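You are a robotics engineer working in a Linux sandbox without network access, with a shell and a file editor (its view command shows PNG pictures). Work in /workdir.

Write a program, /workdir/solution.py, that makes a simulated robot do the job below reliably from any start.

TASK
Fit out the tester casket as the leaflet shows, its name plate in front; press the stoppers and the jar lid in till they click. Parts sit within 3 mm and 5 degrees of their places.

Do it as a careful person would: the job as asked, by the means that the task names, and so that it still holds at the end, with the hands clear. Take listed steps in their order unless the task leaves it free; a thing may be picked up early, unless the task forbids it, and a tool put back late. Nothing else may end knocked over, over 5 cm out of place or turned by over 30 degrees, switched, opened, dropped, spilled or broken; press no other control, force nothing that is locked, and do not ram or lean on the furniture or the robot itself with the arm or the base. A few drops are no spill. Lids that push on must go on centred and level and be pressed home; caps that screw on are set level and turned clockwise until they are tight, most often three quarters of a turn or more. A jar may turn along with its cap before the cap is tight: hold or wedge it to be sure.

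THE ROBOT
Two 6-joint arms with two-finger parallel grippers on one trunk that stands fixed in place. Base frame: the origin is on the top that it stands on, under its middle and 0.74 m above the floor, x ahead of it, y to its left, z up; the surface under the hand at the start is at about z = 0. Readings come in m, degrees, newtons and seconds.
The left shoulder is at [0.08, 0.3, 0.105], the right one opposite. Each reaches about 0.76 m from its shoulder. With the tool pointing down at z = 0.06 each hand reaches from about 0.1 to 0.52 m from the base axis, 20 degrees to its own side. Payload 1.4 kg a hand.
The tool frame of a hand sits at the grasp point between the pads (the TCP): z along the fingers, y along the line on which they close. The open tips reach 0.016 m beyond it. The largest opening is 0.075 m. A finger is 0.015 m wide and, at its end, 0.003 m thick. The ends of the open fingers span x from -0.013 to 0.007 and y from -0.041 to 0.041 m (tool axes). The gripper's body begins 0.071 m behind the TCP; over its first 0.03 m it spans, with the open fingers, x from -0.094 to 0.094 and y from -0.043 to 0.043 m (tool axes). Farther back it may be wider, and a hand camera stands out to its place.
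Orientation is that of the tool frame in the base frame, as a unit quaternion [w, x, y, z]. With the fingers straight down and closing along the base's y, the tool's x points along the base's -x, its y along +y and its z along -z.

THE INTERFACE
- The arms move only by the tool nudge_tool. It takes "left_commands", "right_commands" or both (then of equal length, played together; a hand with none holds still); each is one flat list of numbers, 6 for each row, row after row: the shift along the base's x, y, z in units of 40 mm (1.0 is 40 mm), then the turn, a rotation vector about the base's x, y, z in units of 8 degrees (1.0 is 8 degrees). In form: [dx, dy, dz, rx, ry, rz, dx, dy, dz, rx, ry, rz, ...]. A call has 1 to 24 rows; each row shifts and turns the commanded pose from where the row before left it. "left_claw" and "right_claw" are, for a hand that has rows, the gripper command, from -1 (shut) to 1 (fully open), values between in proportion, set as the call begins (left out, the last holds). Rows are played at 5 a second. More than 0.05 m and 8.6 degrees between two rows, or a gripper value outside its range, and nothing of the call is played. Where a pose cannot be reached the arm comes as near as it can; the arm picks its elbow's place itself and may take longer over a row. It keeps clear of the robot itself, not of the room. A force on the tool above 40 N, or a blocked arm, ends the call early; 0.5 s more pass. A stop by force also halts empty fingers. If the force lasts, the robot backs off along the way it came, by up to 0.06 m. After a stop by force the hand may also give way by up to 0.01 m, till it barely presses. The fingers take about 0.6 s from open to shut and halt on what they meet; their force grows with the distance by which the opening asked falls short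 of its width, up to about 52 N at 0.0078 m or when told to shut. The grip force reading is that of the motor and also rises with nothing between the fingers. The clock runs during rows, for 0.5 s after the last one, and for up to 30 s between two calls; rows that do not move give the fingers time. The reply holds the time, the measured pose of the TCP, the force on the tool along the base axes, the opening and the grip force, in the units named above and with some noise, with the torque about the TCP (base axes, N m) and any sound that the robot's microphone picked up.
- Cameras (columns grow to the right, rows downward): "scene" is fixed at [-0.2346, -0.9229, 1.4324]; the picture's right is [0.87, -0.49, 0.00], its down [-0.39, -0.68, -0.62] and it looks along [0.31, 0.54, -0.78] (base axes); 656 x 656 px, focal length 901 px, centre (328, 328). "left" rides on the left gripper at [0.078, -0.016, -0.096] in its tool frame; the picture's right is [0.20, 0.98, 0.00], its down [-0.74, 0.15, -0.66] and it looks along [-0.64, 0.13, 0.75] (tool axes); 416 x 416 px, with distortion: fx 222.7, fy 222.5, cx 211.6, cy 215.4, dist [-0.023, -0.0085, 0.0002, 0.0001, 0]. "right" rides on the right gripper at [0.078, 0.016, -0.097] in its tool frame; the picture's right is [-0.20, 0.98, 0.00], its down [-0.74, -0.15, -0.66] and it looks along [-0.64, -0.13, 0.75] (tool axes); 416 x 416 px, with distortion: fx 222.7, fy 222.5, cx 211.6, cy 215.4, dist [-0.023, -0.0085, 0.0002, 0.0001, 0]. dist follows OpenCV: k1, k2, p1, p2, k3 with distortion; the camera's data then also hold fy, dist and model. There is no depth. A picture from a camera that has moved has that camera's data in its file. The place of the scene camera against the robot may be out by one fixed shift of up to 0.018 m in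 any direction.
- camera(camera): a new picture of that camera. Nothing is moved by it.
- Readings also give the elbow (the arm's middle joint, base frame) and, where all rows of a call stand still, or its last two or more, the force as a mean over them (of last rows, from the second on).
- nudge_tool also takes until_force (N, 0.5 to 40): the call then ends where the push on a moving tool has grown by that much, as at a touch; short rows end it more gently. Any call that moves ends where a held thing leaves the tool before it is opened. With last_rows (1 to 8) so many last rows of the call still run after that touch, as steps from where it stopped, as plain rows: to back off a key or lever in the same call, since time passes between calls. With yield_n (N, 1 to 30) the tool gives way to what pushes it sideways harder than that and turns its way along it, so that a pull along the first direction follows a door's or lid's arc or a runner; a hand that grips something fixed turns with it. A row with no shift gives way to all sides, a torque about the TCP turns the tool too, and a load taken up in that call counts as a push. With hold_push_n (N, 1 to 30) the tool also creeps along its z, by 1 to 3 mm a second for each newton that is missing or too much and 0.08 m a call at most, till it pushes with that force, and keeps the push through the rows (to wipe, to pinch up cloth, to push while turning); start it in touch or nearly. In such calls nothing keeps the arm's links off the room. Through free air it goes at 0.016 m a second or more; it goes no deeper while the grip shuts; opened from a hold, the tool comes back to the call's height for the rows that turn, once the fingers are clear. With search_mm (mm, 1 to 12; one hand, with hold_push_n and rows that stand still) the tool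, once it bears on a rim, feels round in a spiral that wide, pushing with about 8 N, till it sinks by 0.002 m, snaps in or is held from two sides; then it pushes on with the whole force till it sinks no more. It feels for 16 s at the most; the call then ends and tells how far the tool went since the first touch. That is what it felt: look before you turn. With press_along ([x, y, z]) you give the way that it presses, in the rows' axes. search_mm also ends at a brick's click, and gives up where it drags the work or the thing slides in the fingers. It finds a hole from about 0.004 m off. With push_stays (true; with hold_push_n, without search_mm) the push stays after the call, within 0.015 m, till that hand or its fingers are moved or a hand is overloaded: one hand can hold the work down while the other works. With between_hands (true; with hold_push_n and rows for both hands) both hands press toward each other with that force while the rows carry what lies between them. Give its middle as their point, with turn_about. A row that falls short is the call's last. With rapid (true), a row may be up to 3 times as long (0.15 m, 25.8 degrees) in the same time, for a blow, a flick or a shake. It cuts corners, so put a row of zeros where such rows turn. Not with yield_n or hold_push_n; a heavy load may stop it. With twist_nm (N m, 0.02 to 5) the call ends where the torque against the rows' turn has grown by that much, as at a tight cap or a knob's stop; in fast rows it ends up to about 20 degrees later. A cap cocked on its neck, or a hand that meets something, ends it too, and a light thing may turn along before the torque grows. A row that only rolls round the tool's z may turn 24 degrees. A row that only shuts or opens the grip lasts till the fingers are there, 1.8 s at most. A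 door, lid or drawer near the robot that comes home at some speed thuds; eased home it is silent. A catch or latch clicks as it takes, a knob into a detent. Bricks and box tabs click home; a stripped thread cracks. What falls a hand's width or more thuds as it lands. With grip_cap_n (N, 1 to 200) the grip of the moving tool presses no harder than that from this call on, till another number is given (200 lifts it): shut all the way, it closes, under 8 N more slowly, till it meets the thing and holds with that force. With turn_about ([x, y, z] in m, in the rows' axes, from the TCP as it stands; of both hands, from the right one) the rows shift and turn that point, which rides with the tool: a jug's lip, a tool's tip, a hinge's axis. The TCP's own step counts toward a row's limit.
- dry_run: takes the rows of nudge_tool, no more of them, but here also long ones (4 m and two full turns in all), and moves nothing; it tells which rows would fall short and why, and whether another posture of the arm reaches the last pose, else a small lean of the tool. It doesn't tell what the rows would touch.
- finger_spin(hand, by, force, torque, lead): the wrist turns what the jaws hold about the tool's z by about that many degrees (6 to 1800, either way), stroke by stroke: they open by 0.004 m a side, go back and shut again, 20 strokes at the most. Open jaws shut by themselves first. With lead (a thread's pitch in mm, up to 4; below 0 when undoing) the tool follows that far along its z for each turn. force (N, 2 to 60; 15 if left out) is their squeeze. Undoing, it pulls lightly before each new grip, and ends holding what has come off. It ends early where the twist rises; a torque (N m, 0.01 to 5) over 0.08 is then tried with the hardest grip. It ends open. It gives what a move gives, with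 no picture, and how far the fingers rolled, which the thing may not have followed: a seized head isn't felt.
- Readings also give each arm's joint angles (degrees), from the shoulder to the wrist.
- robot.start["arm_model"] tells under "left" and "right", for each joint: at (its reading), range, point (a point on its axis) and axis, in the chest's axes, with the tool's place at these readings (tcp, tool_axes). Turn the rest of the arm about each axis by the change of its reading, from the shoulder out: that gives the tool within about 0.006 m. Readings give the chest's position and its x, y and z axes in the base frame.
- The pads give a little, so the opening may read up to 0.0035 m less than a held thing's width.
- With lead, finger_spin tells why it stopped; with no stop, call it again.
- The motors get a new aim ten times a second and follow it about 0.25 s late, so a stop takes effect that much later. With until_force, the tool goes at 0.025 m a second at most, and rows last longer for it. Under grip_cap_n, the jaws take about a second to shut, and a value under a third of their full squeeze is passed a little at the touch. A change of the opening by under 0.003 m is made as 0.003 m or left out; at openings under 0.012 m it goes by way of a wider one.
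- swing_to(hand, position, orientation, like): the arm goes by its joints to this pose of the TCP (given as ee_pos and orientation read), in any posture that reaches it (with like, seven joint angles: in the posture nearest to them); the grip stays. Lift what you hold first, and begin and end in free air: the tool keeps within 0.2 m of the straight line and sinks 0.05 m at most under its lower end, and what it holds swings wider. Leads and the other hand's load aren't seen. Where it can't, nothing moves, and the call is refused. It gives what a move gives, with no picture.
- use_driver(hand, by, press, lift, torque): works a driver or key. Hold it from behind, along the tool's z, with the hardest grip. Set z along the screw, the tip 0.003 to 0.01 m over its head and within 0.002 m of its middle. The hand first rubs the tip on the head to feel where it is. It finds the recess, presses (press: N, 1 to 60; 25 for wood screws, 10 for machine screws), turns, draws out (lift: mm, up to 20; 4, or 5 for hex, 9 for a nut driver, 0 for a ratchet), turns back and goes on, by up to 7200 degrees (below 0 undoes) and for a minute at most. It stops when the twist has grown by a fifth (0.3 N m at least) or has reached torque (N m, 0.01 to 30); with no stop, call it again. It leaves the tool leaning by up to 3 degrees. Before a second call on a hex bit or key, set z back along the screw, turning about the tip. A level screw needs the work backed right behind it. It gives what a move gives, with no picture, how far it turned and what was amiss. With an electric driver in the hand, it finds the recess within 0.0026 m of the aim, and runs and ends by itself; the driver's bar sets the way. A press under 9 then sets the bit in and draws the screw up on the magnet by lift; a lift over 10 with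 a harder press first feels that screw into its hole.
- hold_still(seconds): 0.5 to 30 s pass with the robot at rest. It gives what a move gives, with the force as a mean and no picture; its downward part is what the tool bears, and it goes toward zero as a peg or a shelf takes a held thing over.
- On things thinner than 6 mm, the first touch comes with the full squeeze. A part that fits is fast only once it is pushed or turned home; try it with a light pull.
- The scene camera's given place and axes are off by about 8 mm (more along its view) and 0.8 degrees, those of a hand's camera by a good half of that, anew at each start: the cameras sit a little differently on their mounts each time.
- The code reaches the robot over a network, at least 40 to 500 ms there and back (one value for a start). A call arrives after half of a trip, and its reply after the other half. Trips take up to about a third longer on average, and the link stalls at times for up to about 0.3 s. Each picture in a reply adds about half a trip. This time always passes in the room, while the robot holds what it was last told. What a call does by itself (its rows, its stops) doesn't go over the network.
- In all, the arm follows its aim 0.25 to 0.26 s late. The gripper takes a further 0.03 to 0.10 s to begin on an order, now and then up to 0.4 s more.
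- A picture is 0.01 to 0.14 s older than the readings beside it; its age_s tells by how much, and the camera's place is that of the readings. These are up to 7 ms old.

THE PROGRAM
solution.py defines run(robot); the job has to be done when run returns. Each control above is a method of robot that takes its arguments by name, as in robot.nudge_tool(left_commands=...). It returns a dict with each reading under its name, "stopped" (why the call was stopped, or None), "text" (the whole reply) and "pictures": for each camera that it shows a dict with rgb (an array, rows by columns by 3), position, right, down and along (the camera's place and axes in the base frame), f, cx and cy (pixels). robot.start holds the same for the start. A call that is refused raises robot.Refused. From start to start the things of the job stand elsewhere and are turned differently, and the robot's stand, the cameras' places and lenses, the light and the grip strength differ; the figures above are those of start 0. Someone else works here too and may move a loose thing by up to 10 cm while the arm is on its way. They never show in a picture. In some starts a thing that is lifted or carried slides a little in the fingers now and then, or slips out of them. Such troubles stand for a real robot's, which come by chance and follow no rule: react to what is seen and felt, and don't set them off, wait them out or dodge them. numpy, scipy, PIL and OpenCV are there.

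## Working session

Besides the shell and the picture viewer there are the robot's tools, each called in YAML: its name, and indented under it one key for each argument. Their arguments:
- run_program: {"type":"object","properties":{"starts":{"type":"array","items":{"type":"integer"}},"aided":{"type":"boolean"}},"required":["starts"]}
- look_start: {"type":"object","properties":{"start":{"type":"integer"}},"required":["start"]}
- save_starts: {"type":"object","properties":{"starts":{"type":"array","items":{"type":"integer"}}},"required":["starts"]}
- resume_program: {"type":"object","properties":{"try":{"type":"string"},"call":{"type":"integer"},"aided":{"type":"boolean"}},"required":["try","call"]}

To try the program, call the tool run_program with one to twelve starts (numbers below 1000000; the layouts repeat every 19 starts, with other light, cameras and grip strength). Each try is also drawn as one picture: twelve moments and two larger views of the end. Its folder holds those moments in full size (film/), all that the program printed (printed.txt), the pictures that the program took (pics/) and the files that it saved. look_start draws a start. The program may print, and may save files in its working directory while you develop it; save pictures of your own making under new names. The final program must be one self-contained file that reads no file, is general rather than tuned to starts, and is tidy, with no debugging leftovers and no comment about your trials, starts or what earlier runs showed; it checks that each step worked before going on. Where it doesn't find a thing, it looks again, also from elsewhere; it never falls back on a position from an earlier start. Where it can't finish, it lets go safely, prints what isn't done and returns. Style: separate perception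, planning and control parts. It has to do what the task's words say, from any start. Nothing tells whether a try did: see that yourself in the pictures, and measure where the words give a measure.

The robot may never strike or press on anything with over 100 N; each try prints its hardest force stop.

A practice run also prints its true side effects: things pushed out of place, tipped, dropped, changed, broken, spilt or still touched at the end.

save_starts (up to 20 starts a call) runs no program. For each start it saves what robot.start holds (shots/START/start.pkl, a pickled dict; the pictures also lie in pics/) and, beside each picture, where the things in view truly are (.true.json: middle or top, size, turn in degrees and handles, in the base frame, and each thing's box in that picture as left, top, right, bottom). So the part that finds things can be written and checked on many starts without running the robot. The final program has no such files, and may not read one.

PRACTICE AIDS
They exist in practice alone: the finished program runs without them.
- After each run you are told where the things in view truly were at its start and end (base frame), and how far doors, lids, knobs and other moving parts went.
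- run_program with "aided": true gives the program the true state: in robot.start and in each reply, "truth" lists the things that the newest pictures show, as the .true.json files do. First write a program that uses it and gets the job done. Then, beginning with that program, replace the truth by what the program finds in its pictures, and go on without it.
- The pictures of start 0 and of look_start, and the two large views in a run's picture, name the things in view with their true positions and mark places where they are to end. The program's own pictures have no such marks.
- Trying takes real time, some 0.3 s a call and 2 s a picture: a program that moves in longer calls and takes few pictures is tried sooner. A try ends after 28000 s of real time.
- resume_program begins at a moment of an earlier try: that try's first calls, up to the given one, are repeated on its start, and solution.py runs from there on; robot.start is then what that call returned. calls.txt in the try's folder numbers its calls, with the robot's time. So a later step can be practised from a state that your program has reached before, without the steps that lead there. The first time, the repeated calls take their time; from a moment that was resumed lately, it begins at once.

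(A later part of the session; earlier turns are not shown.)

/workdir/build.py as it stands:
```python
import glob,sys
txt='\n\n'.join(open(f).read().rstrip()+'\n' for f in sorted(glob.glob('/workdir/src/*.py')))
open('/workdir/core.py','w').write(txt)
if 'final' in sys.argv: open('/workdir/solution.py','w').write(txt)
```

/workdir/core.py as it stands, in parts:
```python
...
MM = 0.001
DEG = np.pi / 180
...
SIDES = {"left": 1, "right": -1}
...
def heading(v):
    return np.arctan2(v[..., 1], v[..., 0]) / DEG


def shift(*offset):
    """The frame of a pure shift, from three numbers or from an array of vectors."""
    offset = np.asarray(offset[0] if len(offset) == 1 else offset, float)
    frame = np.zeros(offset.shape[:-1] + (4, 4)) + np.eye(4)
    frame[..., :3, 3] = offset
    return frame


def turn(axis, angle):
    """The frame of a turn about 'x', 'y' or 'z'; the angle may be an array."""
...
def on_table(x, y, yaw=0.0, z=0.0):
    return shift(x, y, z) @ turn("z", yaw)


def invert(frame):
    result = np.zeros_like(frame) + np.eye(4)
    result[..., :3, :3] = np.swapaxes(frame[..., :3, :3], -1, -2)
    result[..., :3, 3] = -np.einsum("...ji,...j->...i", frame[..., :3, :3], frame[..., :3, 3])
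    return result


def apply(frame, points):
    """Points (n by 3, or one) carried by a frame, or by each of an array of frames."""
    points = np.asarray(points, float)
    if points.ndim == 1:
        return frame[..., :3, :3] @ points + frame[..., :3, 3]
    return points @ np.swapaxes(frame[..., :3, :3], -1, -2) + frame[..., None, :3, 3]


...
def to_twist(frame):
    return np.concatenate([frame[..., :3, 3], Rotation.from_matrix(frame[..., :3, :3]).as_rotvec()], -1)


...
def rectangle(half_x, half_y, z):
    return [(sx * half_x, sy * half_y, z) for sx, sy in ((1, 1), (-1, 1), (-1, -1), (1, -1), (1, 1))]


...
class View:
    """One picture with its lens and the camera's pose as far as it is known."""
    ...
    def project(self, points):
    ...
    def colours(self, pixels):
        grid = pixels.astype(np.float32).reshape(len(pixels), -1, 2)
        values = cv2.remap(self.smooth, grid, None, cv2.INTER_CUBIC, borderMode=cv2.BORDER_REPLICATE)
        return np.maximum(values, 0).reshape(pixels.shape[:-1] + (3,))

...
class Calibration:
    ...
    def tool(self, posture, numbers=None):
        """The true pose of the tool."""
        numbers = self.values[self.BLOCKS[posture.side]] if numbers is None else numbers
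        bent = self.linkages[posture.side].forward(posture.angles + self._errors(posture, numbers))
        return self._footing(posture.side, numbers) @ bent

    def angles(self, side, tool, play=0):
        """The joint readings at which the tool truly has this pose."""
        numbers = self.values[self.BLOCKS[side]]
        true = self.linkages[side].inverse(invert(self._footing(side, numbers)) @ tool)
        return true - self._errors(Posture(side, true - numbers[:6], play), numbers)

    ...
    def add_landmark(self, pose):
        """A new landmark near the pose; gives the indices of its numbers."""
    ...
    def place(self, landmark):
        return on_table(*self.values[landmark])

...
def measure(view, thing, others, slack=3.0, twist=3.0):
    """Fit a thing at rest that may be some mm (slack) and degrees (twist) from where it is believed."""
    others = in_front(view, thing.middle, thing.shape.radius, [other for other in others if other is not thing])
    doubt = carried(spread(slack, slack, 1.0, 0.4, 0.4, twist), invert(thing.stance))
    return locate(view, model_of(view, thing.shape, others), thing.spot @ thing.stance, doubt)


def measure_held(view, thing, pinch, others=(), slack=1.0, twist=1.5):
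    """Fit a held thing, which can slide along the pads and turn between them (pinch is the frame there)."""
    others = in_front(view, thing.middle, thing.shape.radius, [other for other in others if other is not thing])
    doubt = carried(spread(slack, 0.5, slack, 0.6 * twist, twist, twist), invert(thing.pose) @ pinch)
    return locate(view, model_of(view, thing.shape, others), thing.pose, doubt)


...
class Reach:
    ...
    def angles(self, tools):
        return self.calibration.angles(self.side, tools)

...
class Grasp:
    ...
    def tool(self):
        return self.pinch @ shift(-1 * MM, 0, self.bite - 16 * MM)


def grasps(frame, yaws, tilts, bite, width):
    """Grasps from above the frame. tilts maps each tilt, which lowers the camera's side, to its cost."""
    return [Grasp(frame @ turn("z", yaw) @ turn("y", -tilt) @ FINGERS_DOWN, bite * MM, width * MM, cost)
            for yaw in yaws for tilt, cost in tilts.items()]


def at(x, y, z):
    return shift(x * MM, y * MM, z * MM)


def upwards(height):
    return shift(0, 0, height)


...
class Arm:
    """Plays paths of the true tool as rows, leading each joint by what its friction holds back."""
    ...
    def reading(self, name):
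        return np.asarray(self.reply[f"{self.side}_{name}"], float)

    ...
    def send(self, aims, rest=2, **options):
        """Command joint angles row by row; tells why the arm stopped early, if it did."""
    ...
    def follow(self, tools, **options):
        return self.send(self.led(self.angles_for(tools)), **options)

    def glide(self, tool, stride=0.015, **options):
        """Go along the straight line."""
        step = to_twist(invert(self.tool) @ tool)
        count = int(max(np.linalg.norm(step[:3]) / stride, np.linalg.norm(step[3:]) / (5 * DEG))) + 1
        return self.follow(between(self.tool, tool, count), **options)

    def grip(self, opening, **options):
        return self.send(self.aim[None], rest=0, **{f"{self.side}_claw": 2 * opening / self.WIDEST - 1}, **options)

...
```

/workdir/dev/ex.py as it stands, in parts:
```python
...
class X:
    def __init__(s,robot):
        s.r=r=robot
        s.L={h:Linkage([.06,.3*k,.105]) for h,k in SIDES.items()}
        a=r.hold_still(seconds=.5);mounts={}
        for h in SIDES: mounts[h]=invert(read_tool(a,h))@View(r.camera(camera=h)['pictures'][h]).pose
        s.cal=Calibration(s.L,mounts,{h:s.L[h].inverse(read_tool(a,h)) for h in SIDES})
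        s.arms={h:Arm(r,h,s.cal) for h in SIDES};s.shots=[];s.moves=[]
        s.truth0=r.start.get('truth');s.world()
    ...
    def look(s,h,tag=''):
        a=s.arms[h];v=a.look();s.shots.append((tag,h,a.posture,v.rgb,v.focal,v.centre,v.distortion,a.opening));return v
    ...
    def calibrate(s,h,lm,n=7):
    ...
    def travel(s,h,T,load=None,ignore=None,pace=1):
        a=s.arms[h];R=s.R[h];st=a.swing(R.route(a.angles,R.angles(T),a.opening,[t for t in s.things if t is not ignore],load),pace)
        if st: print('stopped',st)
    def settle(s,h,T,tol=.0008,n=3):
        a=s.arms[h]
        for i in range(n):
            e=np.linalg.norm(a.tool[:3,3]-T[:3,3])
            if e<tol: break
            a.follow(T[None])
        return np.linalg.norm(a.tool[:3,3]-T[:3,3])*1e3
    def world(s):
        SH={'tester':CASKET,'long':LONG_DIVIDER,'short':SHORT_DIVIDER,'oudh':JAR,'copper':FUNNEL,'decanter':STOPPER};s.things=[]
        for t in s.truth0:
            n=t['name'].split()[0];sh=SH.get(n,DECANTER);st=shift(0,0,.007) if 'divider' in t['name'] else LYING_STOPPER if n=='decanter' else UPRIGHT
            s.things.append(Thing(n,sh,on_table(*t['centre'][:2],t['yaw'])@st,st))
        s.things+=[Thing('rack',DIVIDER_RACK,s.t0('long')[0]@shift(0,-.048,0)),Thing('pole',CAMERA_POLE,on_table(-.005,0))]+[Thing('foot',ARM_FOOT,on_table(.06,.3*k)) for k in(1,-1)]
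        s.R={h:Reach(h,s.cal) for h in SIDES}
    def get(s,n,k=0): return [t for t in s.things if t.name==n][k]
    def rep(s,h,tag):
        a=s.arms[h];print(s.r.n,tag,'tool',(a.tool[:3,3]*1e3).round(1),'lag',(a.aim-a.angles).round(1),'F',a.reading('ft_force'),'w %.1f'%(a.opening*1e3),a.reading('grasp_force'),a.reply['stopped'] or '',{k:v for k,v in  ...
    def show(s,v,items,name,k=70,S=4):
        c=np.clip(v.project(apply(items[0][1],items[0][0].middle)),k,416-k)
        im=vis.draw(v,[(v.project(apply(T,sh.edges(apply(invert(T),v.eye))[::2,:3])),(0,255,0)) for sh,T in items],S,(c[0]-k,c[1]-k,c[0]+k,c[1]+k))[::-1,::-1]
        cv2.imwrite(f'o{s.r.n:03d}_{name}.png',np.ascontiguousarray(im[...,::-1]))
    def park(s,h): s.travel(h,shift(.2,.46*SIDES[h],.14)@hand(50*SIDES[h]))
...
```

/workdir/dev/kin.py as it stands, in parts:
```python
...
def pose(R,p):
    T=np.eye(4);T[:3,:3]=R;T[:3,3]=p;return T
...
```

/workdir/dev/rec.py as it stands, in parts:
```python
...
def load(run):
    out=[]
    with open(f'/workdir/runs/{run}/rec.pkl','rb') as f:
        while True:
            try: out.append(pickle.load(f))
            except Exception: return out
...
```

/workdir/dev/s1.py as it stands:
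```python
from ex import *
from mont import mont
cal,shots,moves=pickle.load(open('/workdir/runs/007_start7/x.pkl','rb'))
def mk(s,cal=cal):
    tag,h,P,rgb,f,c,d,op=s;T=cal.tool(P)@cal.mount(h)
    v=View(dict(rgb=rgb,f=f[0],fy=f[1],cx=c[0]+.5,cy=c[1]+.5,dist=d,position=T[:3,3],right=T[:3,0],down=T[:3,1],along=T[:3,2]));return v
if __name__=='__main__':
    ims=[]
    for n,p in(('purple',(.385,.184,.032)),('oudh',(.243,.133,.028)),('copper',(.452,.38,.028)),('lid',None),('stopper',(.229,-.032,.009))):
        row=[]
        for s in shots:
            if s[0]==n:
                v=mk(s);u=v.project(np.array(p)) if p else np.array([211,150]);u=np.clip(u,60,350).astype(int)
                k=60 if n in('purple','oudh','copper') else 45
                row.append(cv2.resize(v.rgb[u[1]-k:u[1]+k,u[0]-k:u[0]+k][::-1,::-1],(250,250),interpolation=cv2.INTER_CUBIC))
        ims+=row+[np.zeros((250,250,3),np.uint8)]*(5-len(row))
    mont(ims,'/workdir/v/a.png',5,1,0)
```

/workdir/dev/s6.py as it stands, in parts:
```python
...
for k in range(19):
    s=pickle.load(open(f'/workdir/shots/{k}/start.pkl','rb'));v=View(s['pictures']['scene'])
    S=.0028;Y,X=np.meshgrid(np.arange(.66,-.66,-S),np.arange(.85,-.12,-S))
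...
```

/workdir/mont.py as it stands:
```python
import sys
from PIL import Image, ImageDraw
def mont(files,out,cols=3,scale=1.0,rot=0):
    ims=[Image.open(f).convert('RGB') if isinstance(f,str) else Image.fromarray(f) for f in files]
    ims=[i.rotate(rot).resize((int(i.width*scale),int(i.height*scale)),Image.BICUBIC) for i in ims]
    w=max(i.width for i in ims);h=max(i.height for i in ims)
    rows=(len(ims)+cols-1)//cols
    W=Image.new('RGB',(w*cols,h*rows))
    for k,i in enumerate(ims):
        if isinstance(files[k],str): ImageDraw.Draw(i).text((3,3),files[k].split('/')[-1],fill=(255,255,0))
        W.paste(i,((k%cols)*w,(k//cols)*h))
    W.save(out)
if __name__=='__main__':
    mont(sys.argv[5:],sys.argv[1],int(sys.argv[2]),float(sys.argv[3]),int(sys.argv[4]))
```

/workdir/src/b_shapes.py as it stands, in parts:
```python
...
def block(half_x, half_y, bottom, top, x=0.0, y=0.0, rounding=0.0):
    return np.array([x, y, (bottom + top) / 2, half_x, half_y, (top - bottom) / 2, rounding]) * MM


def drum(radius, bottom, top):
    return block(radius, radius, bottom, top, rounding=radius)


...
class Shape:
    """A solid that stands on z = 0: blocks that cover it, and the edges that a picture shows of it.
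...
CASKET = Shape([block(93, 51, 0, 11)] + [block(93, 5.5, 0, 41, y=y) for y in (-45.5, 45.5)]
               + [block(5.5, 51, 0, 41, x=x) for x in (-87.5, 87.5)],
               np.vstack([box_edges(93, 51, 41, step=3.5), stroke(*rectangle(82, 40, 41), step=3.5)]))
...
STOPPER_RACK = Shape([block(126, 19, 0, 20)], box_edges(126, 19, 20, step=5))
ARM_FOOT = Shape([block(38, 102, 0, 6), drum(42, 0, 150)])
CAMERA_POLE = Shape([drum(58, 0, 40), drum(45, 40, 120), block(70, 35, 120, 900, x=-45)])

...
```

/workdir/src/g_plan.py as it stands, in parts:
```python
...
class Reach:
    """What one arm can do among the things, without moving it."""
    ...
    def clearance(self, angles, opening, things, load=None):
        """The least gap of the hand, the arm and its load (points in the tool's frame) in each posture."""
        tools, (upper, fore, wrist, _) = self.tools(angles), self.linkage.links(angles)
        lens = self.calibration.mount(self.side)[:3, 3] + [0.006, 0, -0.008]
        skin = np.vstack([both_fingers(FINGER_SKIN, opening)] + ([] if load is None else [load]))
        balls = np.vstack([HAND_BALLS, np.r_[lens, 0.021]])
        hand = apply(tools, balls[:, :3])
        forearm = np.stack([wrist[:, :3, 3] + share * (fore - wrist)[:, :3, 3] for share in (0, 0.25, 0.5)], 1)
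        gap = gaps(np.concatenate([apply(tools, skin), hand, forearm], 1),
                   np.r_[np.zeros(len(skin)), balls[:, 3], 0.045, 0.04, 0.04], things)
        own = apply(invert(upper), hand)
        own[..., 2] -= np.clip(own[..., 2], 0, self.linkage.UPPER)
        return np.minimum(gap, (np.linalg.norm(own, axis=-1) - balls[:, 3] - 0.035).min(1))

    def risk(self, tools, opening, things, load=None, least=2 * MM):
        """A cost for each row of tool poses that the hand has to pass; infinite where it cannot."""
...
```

```bash
cd /workdir; ls shots/0 shots/0/pics; python3 - <<'E'
import json
t=json.load(open('shots/0/pics/000_scene.true.json'))
print(type(t)); print(json.dumps(t)[:1500])
E
cat dev/s7.py | cut -c1-250; sed -n 1,30p dev/vis.py | cut -c1-200; grep -n "def draw" -A14 dev/vis.py | cut -c1-220
```

```text
shots/0:
pics
start.pkl

shots/0/pics:
000_left.json
000_left.png
000_left.true.json
000_right.json
000_right.png
000_right.true.json
000_scene.json
000_scene.png
000_scene.true.json
<class 'dict'>
{"time_s": 0.0, "things": [{"name": "tester casket", "centre": [0.413, -0.022, 0.021], "size": [0.186, 0.102, 0.041], "yaw": -170.0, "tilt": 0, "foot_top_z": [0.0, 0.041], "box": [337, 296, 436, 374]}, {"name": "long divider", "centre": [0.466, -0.212, 0.022], "size": [0.171, 0.004, 0.03], "yaw": -91.0, "tilt": 0, "foot_top_z": [0.007, 0.037], "box": [440, 363, 493, 437]}, {"name": "short divider", "centre": [0.419, -0.159, 0.022], "size": [0.087, 0.004, 0.03], "yaw": -91.0, "tilt": 0, "foot_top_z": [0.007, 0.037], "box": [417, 372, 443, 408]}, {"name": "short divider", "centre": [0.417, -0.263, 0.022], "size": [0.087, 0.004, 0.03], "yaw": -91.0, "tilt": 0, "foot_top_z": [0.007, 0.037], "box": [445, 408, 473, 451]}, {"name": "short divider", "centre":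 [0.37, -0.21, 0.022], "size": [0.087, 0.004, 0.03], "yaw": -91.0, "tilt": 0, "foot_top_z": [0.007, 0.037], "box": [409, 396, 436, 439]}, {"name": "red decanter", "centre": [0.261, 0.265, 0.032], "size": [0.035, 0.035, 0.063], "yaw": 171.0, "tilt": 0, "foot_top_z": [0.0, 0.063], "box": [248, 254, 269, 285]}, {"name": "green decanter", "centre": [0.188, 0.035, 0.032], "size": [0.035, 0.035, 0.063], "yaw": -65.0, "tilt": 0, "foot_top_z": [0.0, 0.063], "box": [263, 345, 287, 377]}, {"name": "purple decanter", "centre": [0.409, 0.286, 0.032], "size": [0.035, 0.035, 0.063], "yaw": 20.0, "tilt": 0, "foot_top_z": [0.0, 0.063], "box": [305, 225, 326, 255]}, {"name": "yellow decanter", "centre": [0.479, 0.391, 0.032], "size": [0.035, 0.03
from s1 import *
def over(v,shape,T,k=50,S=3,f=None):
    E=shape.edges(apply(invert(T),v.eye));uv=v.project(apply(T,E[:,:3]));u=np.clip(v.project(apply(T,shape.middle)),k,416-k)
    return vis.draw(v,[(uv,(0,255,0))],S,(u[0]-k,u[1]-k,u[0]+k,u[1]+k))[::-1,::-1]
LY=lambda x,y,a:on_table(x,y,a,.009)@turn('y',-90)@shift(0,0,-.0193)
if __name__=='__main__':
    ims=[]
    for n,sh,T,cov in(('purple',DECANTER,on_table(.385,.184,161),spread(2,2,1,.5,.5,3)),('oudh',JAR,on_table(.243,.133),spread(2,2,1,.5,.5,.1)),('copper',FUNNEL,on_table(.452,.38),spread(2,2,1,.5,.5,.1)),('lid',LID,on_table(.116,.125),spread(8,8,1,.5
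        row=[]
        for s in shots:
            if s[0]==n:
                v=mk(s);f=locate(v,lambda T:sh.edges(apply(invert(T),v.eye)),T,cov);print(n,f.pose[:3,3]*1e3,round(f.support,2),f.count)
                row.append(np.ascontiguousarray(over(v,sh,f.pose,*((60,3) if n in('purple','oudh','copper') else (36,5)))))
        ims+=row+[np.zeros((250,250,3),np.uint8)]*(4-len(row))
    mont(ims,'/workdir/v/a.png',4,.85,0)
from kin import *
import cv2
from scipy import ndimage as ndi
class View:
    def __init__(s,pic,T=None):
        s.rgb=pic['rgb']; s.f=np.array([pic['f'],pic.get('fy',pic['f'])]); s.c=np.array([pic['cx'],pic['cy']])-OFF
        s.dist=np.array(pic.get('dist',np.zeros(5)),float)
        R=np.c_[pic['right'],pic['down'],pic['along']]; R=Rot.from_matrix(R).as_matrix()
        s.T=pose(R,pic['position']) if T is None else T
        s.img=cv2.GaussianBlur(np.log(s.rgb.astype(np.float32)+20),(0,0),.6)
        s.free=np.ones(s.rgb.shape[:2],bool)
    def proj(s,P,T=None):
        T=s.T if T is None else T
        Q=(P-T[:3,3])@T[:3,:3]; z=np.maximum(Q[...,2],1e-3); x=Q[...,0]/z;y=Q[...,1]/z
        k1,k2,p1,p2,_=s.dist; r2=np.minimum(x*x+y*y,2.5); k=1+k1*r2+k2*r2*r2
        return np.stack([x*k+2*p1*x*y+p2*(r2+2*x*x),y*k+p1*(r2+2*y*y)+2*p2*x*y],-1)*s.f+s.c
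    def rays(s,uv):
        K=np.array([[s.f[0],0,s.c[0]],[0,s.f[1],s.c[1]],[0,0,1]])
        xy=cv2.undistortPoints(np.asarray(uv,float).reshape(-1,1,2),K,s.dist).reshape(-1,2)
        return np.c_[xy,np.ones(len(xy))]@s.T[:3,:3].T
    def hit(s,uv,z):
        d=s.rays(uv);return s.T[:3,3]+d*((z-s.T[2,3])/d[:,2:3])
    def sample(s,uv,img=None):
        uv=uv.astype(np.float32);sh=uv.shape[:-1];uv=uv.reshape(sh[0],-1,2)
        o=cv2.remap(s.img if img is None else img,uv[...,0],uv[...,1],cv2.INTER_CUBIC,borderMode=cv2.BORDER_REPLICATE)
        return o.reshape(sh+o.shape[2:])
    def ok(s,uv):
        H,W=s.free.shape;i=np.round(uv).astype(int)
        return (i[...,0]>2)&(i[...,0]<W-3)&(i[...,1]>2)&(i[...,1]<H-3)&s.free[np.clip(i[...,1],0,H-1),np.clip(i[...,0],0,W-1)]
OFF=0.5
62:def draw(v,items,S=3,crop=None):
63-    im=cv2.resize(v.rgb,None,fx=S,fy=S,interpolation=cv2.INTER_CUBIC)
64-    for uv,col in items:
65-        for p in uv: 
66-            if np.abs(p).max()<2000: cv2.circle(im,tuple(int(a) for a in np.round(((p+.5)*S-.5)*16)),12,col,-1,cv2.LINE_AA,4)
67-    if crop is not None: 
68-        x0,y0,x1,y1=[int(max(0,a)*S) for a in crop]; im=im[y0:y1,x0:x1]
69-    return np.ascontiguousarray(im)
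70-NB=12
71-def chamfer(v,th=.035):
72-    if hasattr(v,'dt'): return v.dt
73-    im=cv2.GaussianBlur(v.img,(0,0),.6)
74-    gx=cv2.Sobel(im,cv2.CV_32F,1,0)/8;gy=cv2.Sobel(im,cv2.CV_32F,0,1)/8
75-    a=(gx*gx).mean(2);b=(gx*gy).mean(2);c=(gy*gy).mean(2)
76-    ang=.5*np.arctan2(2*b,a-c);mag=np.sqrt(np.hypot(a-c,2*b))
```

```bash
cd /workdir/dev; cat > b3.py <<'E'
from ex import *
ims=[]
for k in range(19):
    st=pickle.load(open(f'/workdir/shots/{k}/start.pkl','rb'));v=View(st['pictures']['scene'])
    X_,Y_=np.meshgrid(np.linspace(.72,-.08,400),np.linspace(.65,-.65,650),indexing='ij')
    im=v.colours(v.project(np.stack([X_,Y_,X_*0+.01],-1)));im=np.clip(im*150/np.median(im),0,255).astype(np.uint8)[...,::-1].copy()
    px=lambda x,y:(int((.65-y)*500),int((.72-x)*500))
    cv2.rectangle(im,px(.251,.093),px(.149,-.093),(255,0,0),1)
    for s in(1,-1): cv2.circle(im,px(.06,.3*s),int(.44*500),(0,0,255),1)
    cv2.putText(im,str(k),(5,25),0,.9,(0,0,255),2);ims.append(im)
ims.append(ims[0]*0)
for j in range(2):
    cv2.imwrite(f'/workdir/v/lay{j}.png',cv2.resize(np.vstack([np.hstack((ims[j*10:j*10+10]+[ims[-1]]*2)[r*3:r*3+3]) for r in range(4)]),None,fx=.9,fy=.9,interpolation=cv2.INTER_AREA))
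E
python3 b3.py
```

```text
(no output)
```

View /workdir/v/lay0.png

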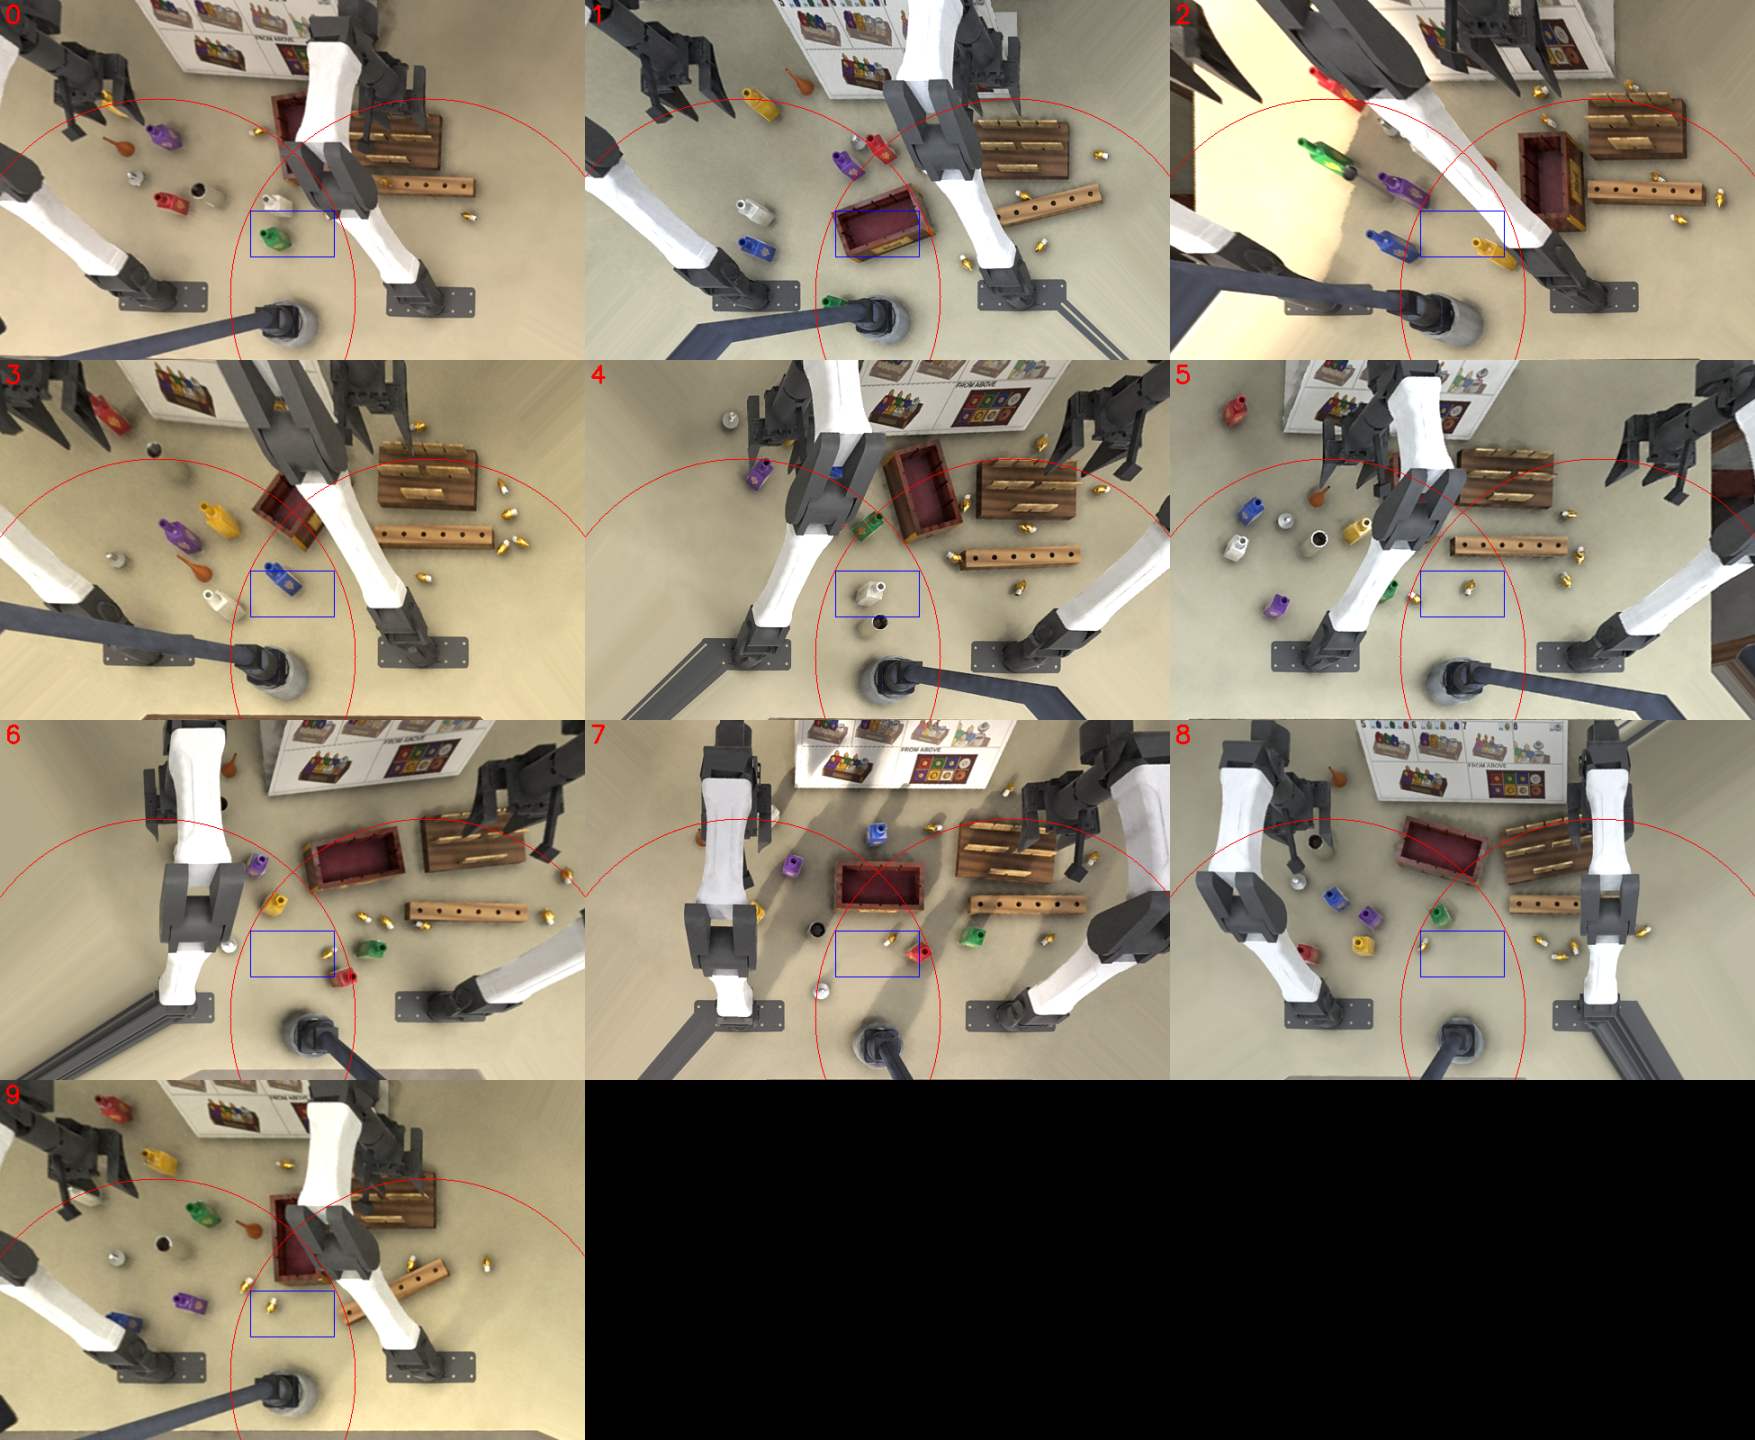

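```bash
cd /workdir; python3 - <<'E'
import re
p='src/b_shapes.py';s=open(p).read()
s=s.replace("ARM_FOOT = Shape([block(38, 102, 0, 6), drum(42, 0, 150)])","ARM_FOOT = Shape([block(52, 116, 0, 42, rounding=20), drum(50, 0, 150)])")
s=s.replace("CAMERA_POLE = Shape([drum(58, 0, 40), drum(45, 40, 120), block(70, 35, 120, 900, x=-45)])","CAMERA_POLE = Shape([drum(58, 0, 60), drum(52, 60, 400)])")
open(p,'w').write(s)
p='src/g_plan.py';s=open(p).read()
s=s.replace("- balls[:, 3] - 0.035).min(1))","- balls[:, 3] - 0.046).min(1))")
open(p,'w').write(s)
p='dev/ex.py';s=open(p).read()
s=s.replace("on_table(-.005,0)","on_table(0,0)")
s+='''    def dump(s,name='state.pkl'):
        pickle.dump((s.cal,s.things,{h:(a.angles,a.aim,a.play) for h,a in s.arms.items()},s.r.n),open(name,'wb'));print('dumped at call',s.r.n)
    @classmethod
    def restore(c,r,path):
        s=c.__new__(c);s.r=r;s.cal,s.things,st,n=pickle.load(open('/workdir/runs/'+path,'rb'));s.L=s.cal.linkages;s.shots=[];s.moves=[];r.n=n
        s.arms={h:Arm(r,h,s.cal) for h in SIDES};s.R={h:Reach(h,s.cal) for h in SIDES}
        for h,a in s.arms.items(): a.angles,a.aim,a.play=st[h]
        return s
    def tr(s,name): return ' '.join(f"{t['centre']} yaw {t['yaw']} tilt {t['tilt']} z {t['foot_top_z']}" for t in s.r.truth or [] if t['name'].startswith(name))
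'''
open(p,'w').write(s)
E
python3 build.py
cat > solution.py <<'E'
import sys; sys.path.insert(0,'/workdir/dev')
from ex import *
def run(robot):
    r=rec.Rec(robot);x=X(r);C=x.get('tester');lm=x.cal.add_landmark(C.pose)
    x.park('left');x.calibrate('right',lm);x.park('right');x.calibrate('left',lm);x.park('left');C.pose=x.cal.place(lm)
    G=[g for s in(1,-1) for g in grasps(at(87.5*s,0,30),(0,180),{0:0,15:.2,30:.4,-15:.3},9,11) and grasps(at(87.5*s,0,30),(90,270),{0:0,15:.2,30:.4,-15:.3},9,11)]
    G+=[g for s in(1,-1) for u in(-21,0,21) for g in grasps(at(u,45.5*s,30),(0,180),{0:0,15:.2,30:.4,-15:.3},9,11)]
    goal=on_table(.205,-.025,-90);others=[t for t in x.things if t is not C];best=None
    for h in SIDES:
        c=x.R[h].risk(np.array([[P@g.tool for P in(C.pose,upwards(.05)@C.pose,upwards(.05)@goal,goal)] for g in G]),.04,others)+[g.cost for g in G]
        print(h,np.sort(c)[:5])
        if best is None or c.min()<best[0]: best=c.min(),h,G[c.argmin()]
    _,h,g=best;a=x.arms[h];print(h,g.pinch[:3,3],g.cost);a.grip(.04)
    x.travel(h,upwards(.04)@C.pose@g.tool);v=x.look(h);f=measure(v,C,x.things,4,3);print(f.support,(f.pose-C.pose)[:3,3],x.tr('tester'));C.pose=f.pose
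    a.glide(C.pose@g.tool,.01);x.settle(h,C.pose@g.tool);x.rep(h,'at');a.grip(0);a.send(a.aim[None]);x.rep(h,'gripped')
    a.glide(upwards(.05)@C.pose@g.tool,.01);x.rep(h,'lifted');v=x.look(h);print(x.tr('tester'))
    load=apply(invert(g.tool),CASKET.skin-[0,0,.01]);x.travel(h,upwards(.05)@goal@g.tool,load,C,.6);x.rep(h,'over');v=x.look(h);print(x.tr('tester'))
    a.glide(goal@g.tool,.008);x.settle(h,goal@g.tool);x.rep(h,'down');a.grip(.04);a.send(a.aim[None]);a.glide(upwards(.05)@goal@g.tool);C.pose=goal
    v=x.look(h);f=measure(v,C,x.things,5,4);C.pose=f.pose;print(f.support,f.pose[:3,3],heading(f.pose[:3,0]),x.tr('tester'))
    x.park(h);x.dump()
E
```

```text
(no output)
```

run_program:
  starts: [8]
  aided: true

```text
start 8: the program ran to its end; ended at 143 s after 66 calls; force stops 0; side effects: none; picture: runs/011_start8/film.png
truly, at the start (base frame, m): tester casket middle [0.417, 0.043, 0.021], turned 75.0 degrees; long divider middle [0.477, -0.18, 0.022], turned -78.0 degrees; short divider middle [0.419, -0.139, 0.022], turned -78.0 degrees; short divider middle [0.441, -0.241, 0.022], turned -78.0 degrees; short divider middle [0.383, -0.2, 0.022], turned -78.0 degrees; red decanter middle [0.189, 0.338, 0.032], turned -12.0 degrees; green decanter middle [0.274, 0.048, 0.032], turned -153.0 degrees; blue decanter middle [0.31, 0.277, 0.032], turned -143.0 degrees; purple decanter middle [0.269, 0.199, 0.032], turned 50.0 degrees; yellow decanter middle [0.208, 0.215, 0.032], turned -90.0 degrees; white decanter middle [0.38, 0.503, 0.032], turned -166.0 degrees; oudh jar middle [0.425, 0.312, 0.028], turned 38.0 degrees; copper funnel middle [0.585, 0.282, 0.028], turned 167.0 degrees; decanter stopper middle [0.19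, -0.215, 0.009], turned 88.0 degrees; decanter stopper middle [0.247, -0.401, 0.009], turned -60.0 degrees; decanter stopper middle [0.214, 0.088, 0.009], turned -26.0 degrees
truly, at the end (base frame, m): tester casket middle [0.211, -0.03, 0.021], turned -90.0 degrees; long divider middle [0.477, -0.18, 0.022], turned -78.0 degrees; short divider middle [0.419, -0.139, 0.022], turned -78.0 degrees; short divider middle [0.441, -0.241, 0.022], turned -78.0 degrees; short divider middle [0.383, -0.2, 0.022], turned -78.0 degrees; red decanter middle [0.189, 0.338, 0.032], turned -12.0 degrees; green decanter middle [0.284, 0.045, 0.032], turned -156.0 degrees; blue decanter middle [0.31, 0.277, 0.032], turned -143.0 degrees; purple decanter middle [0.269, 0.199, 0.032], turned 50.0 degrees; yellow decanter middle [0.208, 0.215, 0.032], turned -90.0 degrees; white decanter middle [0.38, 0.503, 0.032], turned -166.0 degrees; oudh jar middle [0.425, 0.312, 0.028], turned 38.0 degrees; copper funnel middle [0.585, 0.282, 0.028], turned 167.0 degrees; decanter stopper middle [0.19, -0.215, 0.009], turned 88.0 degrees; decanter stopper middle [0.247, -0.401, 0.009], turned -60.0 degrees; decanter stopper middle [0.214, 0.088, 0.009], turned -26.0 degrees
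F0.97 0.81/6.4 0.89/1.3 0.92/0.8 F0.97 0.86/0.9 0.91/0.9 0.85/1.5 0.87/0.4 
F0.91 0.90/5.1 0.96/1.5 0.88/1.2 F0.98 0.87/1.5 0.92/1.8 0.86/0.6 0.87/0.5 
left [0.127 0.218 0.233 0.487 0.637]
right [1.265 1.507   inf   inf   inf]
left [0.    0.045 0.03 ] 0
0.9521739130434783 [ 0. -0. -0.] [0.417, 0.043, 0.021] yaw 75.0 tilt 0 z [0.0, 0.041]
49 at tool [373.8  56.6  36.1] lag [ 0.2 -0.7 -0.2  0.2 -0.  -0.3] F [ 1.5 -1.7 -1.5] w 40.0 0.0  
51 gripped tool [374.1  56.4  36.1] lag [ 0.2 -0.7 -0.2  0.4  0.  -0.4] F [ 1.5 -1.3  0.1] w 11.0 55.6  
52 lifted tool [362.7  65.3  69.3] lag [ 0.1 -2.3 -2.2 -1.4 -1.1 -0.4] F [ 0.2 -0.6 -8.6] w 11.0 56.0  
[0.403, 0.054, 0.048] yaw 75.0 tilt 5 z [0.021, 0.076]
56 over tool [255.3 -29.6  69.9] lag [-0.2 -1.2 -1.8  2.2 -0.5 -0.9] F [ -2.1   5.2 -10.2] w 11.0 56.0  
[0.209, -0.028, 0.052] yaw -89.0 tilt 1 z [0.029, 0.075]
61 down tool [254.6 -31.2  38.1] lag [-0.3  1.   0.2  2.  -0.9  0.4] F [ 0.3  4.5 -0.1] w 11.0 56.5  
0.9112903225806451 [ 0.211 -0.029  0.001] -89.82154137779492 [0.211, -0.03, 0.021] yaw -90.0 tilt 0 z [0.0, 0.041]
dumped at call 66
```

```bash
cd /workdir
cat > dev/dv.py <<'E'
from ex import *
def divider(x,d,goal,us,lean=0,name='long',pre=5,first=1):
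    h='right';a=x.arms[h];R=x.R[h];C=x.get('tester');half=d.shape.blocks[0,3]
    others=[t for t in x.things if t is not d]
    G=[(g,P) for u in us for g in grasps(at(u,0,23),(0,180),{0:0,15:.2,-10:.3},7,4) if g.pinch[0,0]*u>=0 for P in(goal,goal@turn('z',180))]
    c=R.risk(np.array([[d.pose@g.tool,upwards(.025)@d.pose@g.tool,upwards(.045)@C.pose@P@g.tool,upwards(.01)@C.pose@P@g.tool] for g,P in G]),.018,others)+[g.cost for g,P in G]
    g,P=G[c.argmin()];print(np.sort(c)[:4],g.pinch[:3,3],g.cost);a.grip(.018)
    x.travel(h,upwards(.025)@d.pose@g.tool);v=x.look(h);f=measure(v,d,x.things,3,2);print('seen',f.support,(f.pose-d.pose)[:3,3]*1e3);d.pose=f.pose;x.show(v,[(d.shape,d.pose)],'rack',200,2)
    a.glide(d.pose@g.tool,.008);x.settle(h,d.pose@g.tool);a.grip(0);a.send(a.aim[None]);x.rep(h,'gripped');held=g.tool
    a.glide(upwards(.025)@a.tool,.006);x.rep(h,'lifted')
    e=first*np.sign(g.tool[0,0]);th=12*MM/(2*half)/DEG
    def pose(d_=0,s=0,al=-1.5,yaw=0,t=th,ln=lean): return C.pose@P@shift(e*(half+al*MM),s*MM,(30-d_)*MM)@turn('z',yaw)@turn('y',e*t)@turn('x',ln)@shift(-e*half,0,0)
    def st(tag):
        p=apply(invert(C.pose@P)@a.tool@invert(held),[[e*half,0,0],[-e*half,0,0]])*1e3
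        print(x.r.n,tag,'A al %.1f s %.1f d %.1f | B s %.1f d %.1f'%(e*p[0,0]-half*1e3,p[0,1],30-p[0,2],p[1,1],30-p[1,2]),'lag',(a.aim-a.angles).round(1),a.reading('ft_force'),a.reply.get('heard',''))
    def see(tag):
        nonlocal held
        v=x.look(h);d.pose=a.tool@invert(held);fc=measure(v,C,x.things,2,1);C.pose=fc.pose;fd=measure_held(v,d,d.pose@g.pinch,x.things,1.5,1.5);held=invert(fd.pose)@a.tool;d.pose=fd.pose
        print('   see %.2f %.2f'%(fc.support,fd.support),'slip',(to_twist(held@invert(g.tool))/np.repeat([MM,DEG],3)).round(1),x.tr(name)[:75] if name=='long' else '');st(tag);x.show(v,[(d.shape,d.pose)],tag,208,2)
    x.travel(h,pose(-15)@held,apply(invert(held),d.shape.skin),d);see('hover')
    a.glide(pose(-4,-2.5)@held,.004);see('low')
    a.follow(np.array([pose(k,-2.5)@held for k in np.linspace(-3,pre,5)]));st('touch')
    for s0,s1 in((-2.5,3),(3,-3),(-3,0)):
        a.follow(np.array([pose(pre,s)@held for s in np.linspace(s0,s1,9)]));st(f'sweep{s1}')
    see('A')
    Y=2.5*MM/(2*half)/DEG;tb=-0*th
    a.follow(np.array([pose(pre,0,al,-Y*k,th*(1-k)+tb*k,lean*(1-k))@held for al,k in zip([0,1,1.5,1.5,1.5,1.5],np.linspace(0,1,6))]));st('level')
    for s0,s1 in((-1,1.2),(1.2,-1.2),(-1.2,0)):
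        a.follow(np.array([pose(pre,0,1.5,Y*s,tb,0)@held for s in np.linspace(s0,s1,9)]));st(f'yaw{s1}')
    see('B')
    for d0,d1 in((pre,12),(12,20),(20,32)):
        a.follow(np.array([pose(k,0,0,0,0,0)@held for k in np.linspace(d0,d1,5)]));st(f'down{d1}')
        p=apply(invert(C.pose@P)@a.tool@invert(held),[0,0,0])*1e3
        if 30-p[2]<d1-7: break
    see('down');a.send(a.angles[None]);a.grip(.016);a.send(a.aim[None]);a.glide(upwards(.04)@a.tool,.01);d.pose=C.pose@P;v=x.look(h);x.show(v,[],'end',208,2) if 0 else None;print(x.tr(name))
E
cat > solution.py <<'E'
import sys; sys.path.insert(0,'/workdir/dev')
from dv import *
def run(robot):
    r=rec.Rec(robot);x=X.restore(r,'011_start8/state.pkl');x.get('green').pose=on_table(.284,.045,-156)
    divider(x,x.get('long'),at(0,0,11),(-21,21));x.dump()
E
```

```text
(no output)
```

resume_program:
  try: "011_start8"
  call: 66
  aided: true

```text
start 8: the program ran to its end; ended at 200 s after 32 calls; force stops 0; side effects: none; picture: runs/012_start8/film.png
truly, at the start (base frame, m): tester casket middle [0.417, 0.043, 0.021], turned 75.0 degrees; long divider middle [0.477, -0.18, 0.022], turned -78.0 degrees; short divider middle [0.419, -0.139, 0.022], turned -78.0 degrees; short divider middle [0.441, -0.241, 0.022], turned -78.0 degrees; short divider middle [0.383, -0.2, 0.022], turned -78.0 degrees; red decanter middle [0.189, 0.338, 0.032], turned -12.0 degrees; green decanter middle [0.274, 0.048, 0.032], turned -153.0 degrees; blue decanter middle [0.31, 0.277, 0.032], turned -143.0 degrees; purple decanter middle [0.269, 0.199, 0.032], turned 50.0 degrees; yellow decanter middle [0.208, 0.215, 0.032], turned -90.0 degrees; white decanter middle [0.38, 0.503, 0.032], turned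 -166.0 degrees; oudh jar middle [0.425, 0.312, 0.028], turned 38.0 degrees; copper funnel middle [0.585, 0.282, 0.028], turned 167.0 degrees; decanter stopper middle [0.19, -0.215, 0.009], turned 88.0 degrees; decanter stopper middle [0.247, -0.401, 0.009], turned -60.0 degrees; decanter stopper middle [0.214, 0.088, 0.009], turned -26.0 degrees
truly, at the end (base frame, m): tester casket middle [0.211, -0.03, 0.021], turned -90.0 degrees; long divider middle [0.212, -0.028, 0.041], turned 90.0 degrees; short divider middle [0.419, -0.139, 0.022], turned -78.0 degrees; short divider middle [0.441, -0.241, 0.022], turned -78.0 degrees; short divider middle [0.383, -0.2, 0.022], turned -78.0 degrees; red decanter middle [0.189, 0.338, 0.032], turned -12.0 degrees; green decanter middle [0.284, 0.045, 0.032], turned -156.0 degrees; blue decanter middle [0.31, 0.277, 0.032], turned -143.0 degrees; purple decanter middle [0.269, 0.199, 0.032], turned 50.0 degrees; yellow decanter middle [0.208, 0.215, 0.032], turned -90.0 degrees; white decanter middle [0.38, 0.503, 0.032], turned -166.0 degrees; oudh jar middle [0.425, 0.312, 0.028], turned 38.0 degrees; copper funnel middle [0.585, 0.282, 0.028], turned 167.0 degrees; decanter stopper middle [0.247, -0.401, 0.009], turned -60.0 degrees; decanter stopper middle [0.214, 0.088, 0.009], turned -26.0 degrees; decanter stopper middle [0.239, -0.301, 0.009], turned 58.0 degrees
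[0.736 0.744 1.13  1.196] [-0.021  0.     0.023] 0
seen 0.9574468085106383 [-0.068  1.548  0.597]
75 gripped tool [ 473.7 -158.6   39.8] lag [ 0.1  0.6 -0.2 -0.4 -0.3 -0.1] F [-4.9 -1.   0.3] w 3.1 56.1  
76 lifted tool [ 473.5 -158.6   62.8] lag [-0.  -0.9 -0.7  0.5 -0.2  0. ] F [-1.3 -0.1 -3. ] w 3.1 56.1  
   see 0.92 0.83 slip [-0.5 -0.4 -1.  -0.5  1.9 -0.5] [0.21, -0.029, 0.076] yaw 90.0 tilt 4 z [0.055, 0.097]
79 hover A al -1.3 s 0.2 d -12.8 | B s 0.7 d -31.4 lag [-0.  -0.8  0.6 -0.4 -0.3  0.8] [1.  2.8 1.2] 
   see 0.92 0.85 slip [-0.7 -0.4 -1.8 -0.5  2.5 -0.6] [0.211, -0.028, 0.063] yaw 90.0 tilt 2 z [0.045, 0.08]
81 low A al -1.7 s -0.3 d -2.6 | B s -0.2 d -15.5 lag [-0.1  0.4  0.2 -0.4 -0.4  0. ] [-0.1 -1.4  1.2] 
82 touch A al -1.9 s -1.9 d 2.8 | B s -1.3 d -9.1 lag [-0.1  0.7  1.2 -1.  -0.6  0.2] [0.8 3.  5.8] 
83 sweep3 A al -2.4 s 0.0 d 3.1 | B s 0.3 d -9.5 lag [ 0.2 -0.4  0.8 -0.3  0.3 -0.4] [3.9 3.8 2.1] 
84 sweep-3 A al -0.4 s -1.4 d 4.6 | B s -1.9 d -6.3 lag [-0.5  0.5 -0.4 -0.   0.3  0.6] [-3.2 -3.6 -1.3] 
85 sweep0 A al -1.6 s -0.2 d 5.7 | B s -0.3 d -6.7 lag [ 0.4 -0.6  0.4 -0.2 -0.3 -0.4] [3.1 2.3 1.8] 
   see 0.88 0.87 slip [-0.8 -0.5 -2.2 -0.4  2.6 -0.6] [0.211, -0.028, 0.054] yaw 90.0 tilt 1 z [0.037, 0.071]
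86 A A al -2.1 s -0.0 d 5.3 | B s -0.2 d -7.5 lag [ 0.1 -0.5  0.5 -0.1 -0.3 -0.2] [3.1 2.3 1.8] 
87 level A al -1.0 s 1.0 d -2.2 | B s -1.0 d -5.5 lag [ 0.4  1.6  0.3 -0.5 -1.2 -0.6] [-1.  -5.1  3.9] 
88 yaw1.2 A al -0.8 s -1.1 d 0.4 | B s 0.9 d -2.8 lag [ 0.5  0.3  1.1 -0.5 -0.3  0.9] [3.  1.7 3.8] 
89 yaw-1.2 A al 0.4 s 0.3 d -0.7 | B s -2.6 d -2.2 lag [-0.5  1.2  0.2 -0.7  0.2 -0.5] [-3.3 -3.4  2. ] 
90 yaw0 A al -0.7 s -0.5 d 0.4 | B s -0.7 d -2.1 lag [ 0.4  0.3  1.3 -0.9 -0.6  0.5] [1.4 1.3 5.2] 
   see 0.88 0.94 slip [-1.6 -0.4 -2.5 -0.2  2.4 -0.3] [0.212, -0.027, 0.056] yaw 90.0 tilt 1 z [0.04, 0.071]
91 B A al -2.6 s -0.1 d -0.8 | B s -1.8 d -3.5 lag [ 0.2  0.3  1.4 -0.8 -0.4  0.7] [1.4 1.3 5.2] 
92 down12 A al -1.3 s 0.2 d 5.8 | B s -0.4 d 3.2 lag [ 0.   1.7  1.2 -1.   0.2  0.7] [-0.5 -1.6  6.4] 
   see 0.89 0.90 slip [-1.6 -0.2 -2.7  0.2  2.5  0.2] [0.212, -0.027, 0.051] yaw 90.0 tilt 4 z [0.03, 0.071]
93 down A al -1.5 s 0.1 d 4.7 | B s -2.6 d 2.1 lag [-0.2  1.7  1.3 -1.1  0.3  1. ] [-0.5 -1.6  6.4] 
[0.212, -0.028, 0.041] yaw 90.0 tilt 11 z [0.01, 0.072]
dumped at call 98
```

```bash
cd /workdir; ls runs/012_start8; python3 mont.py v/a.png 2 1.0 0 runs/012_start8/o079*.png runs/012_start8/o086*.png
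```

```text
calls.txt
film
film.png
o069_rack.png
o079_hover.png
o081_low.png
o086_A.png
o091_B.png
o093_down.png
pics
printed.txt
rec.pkl
solution.py
state.pkl
```

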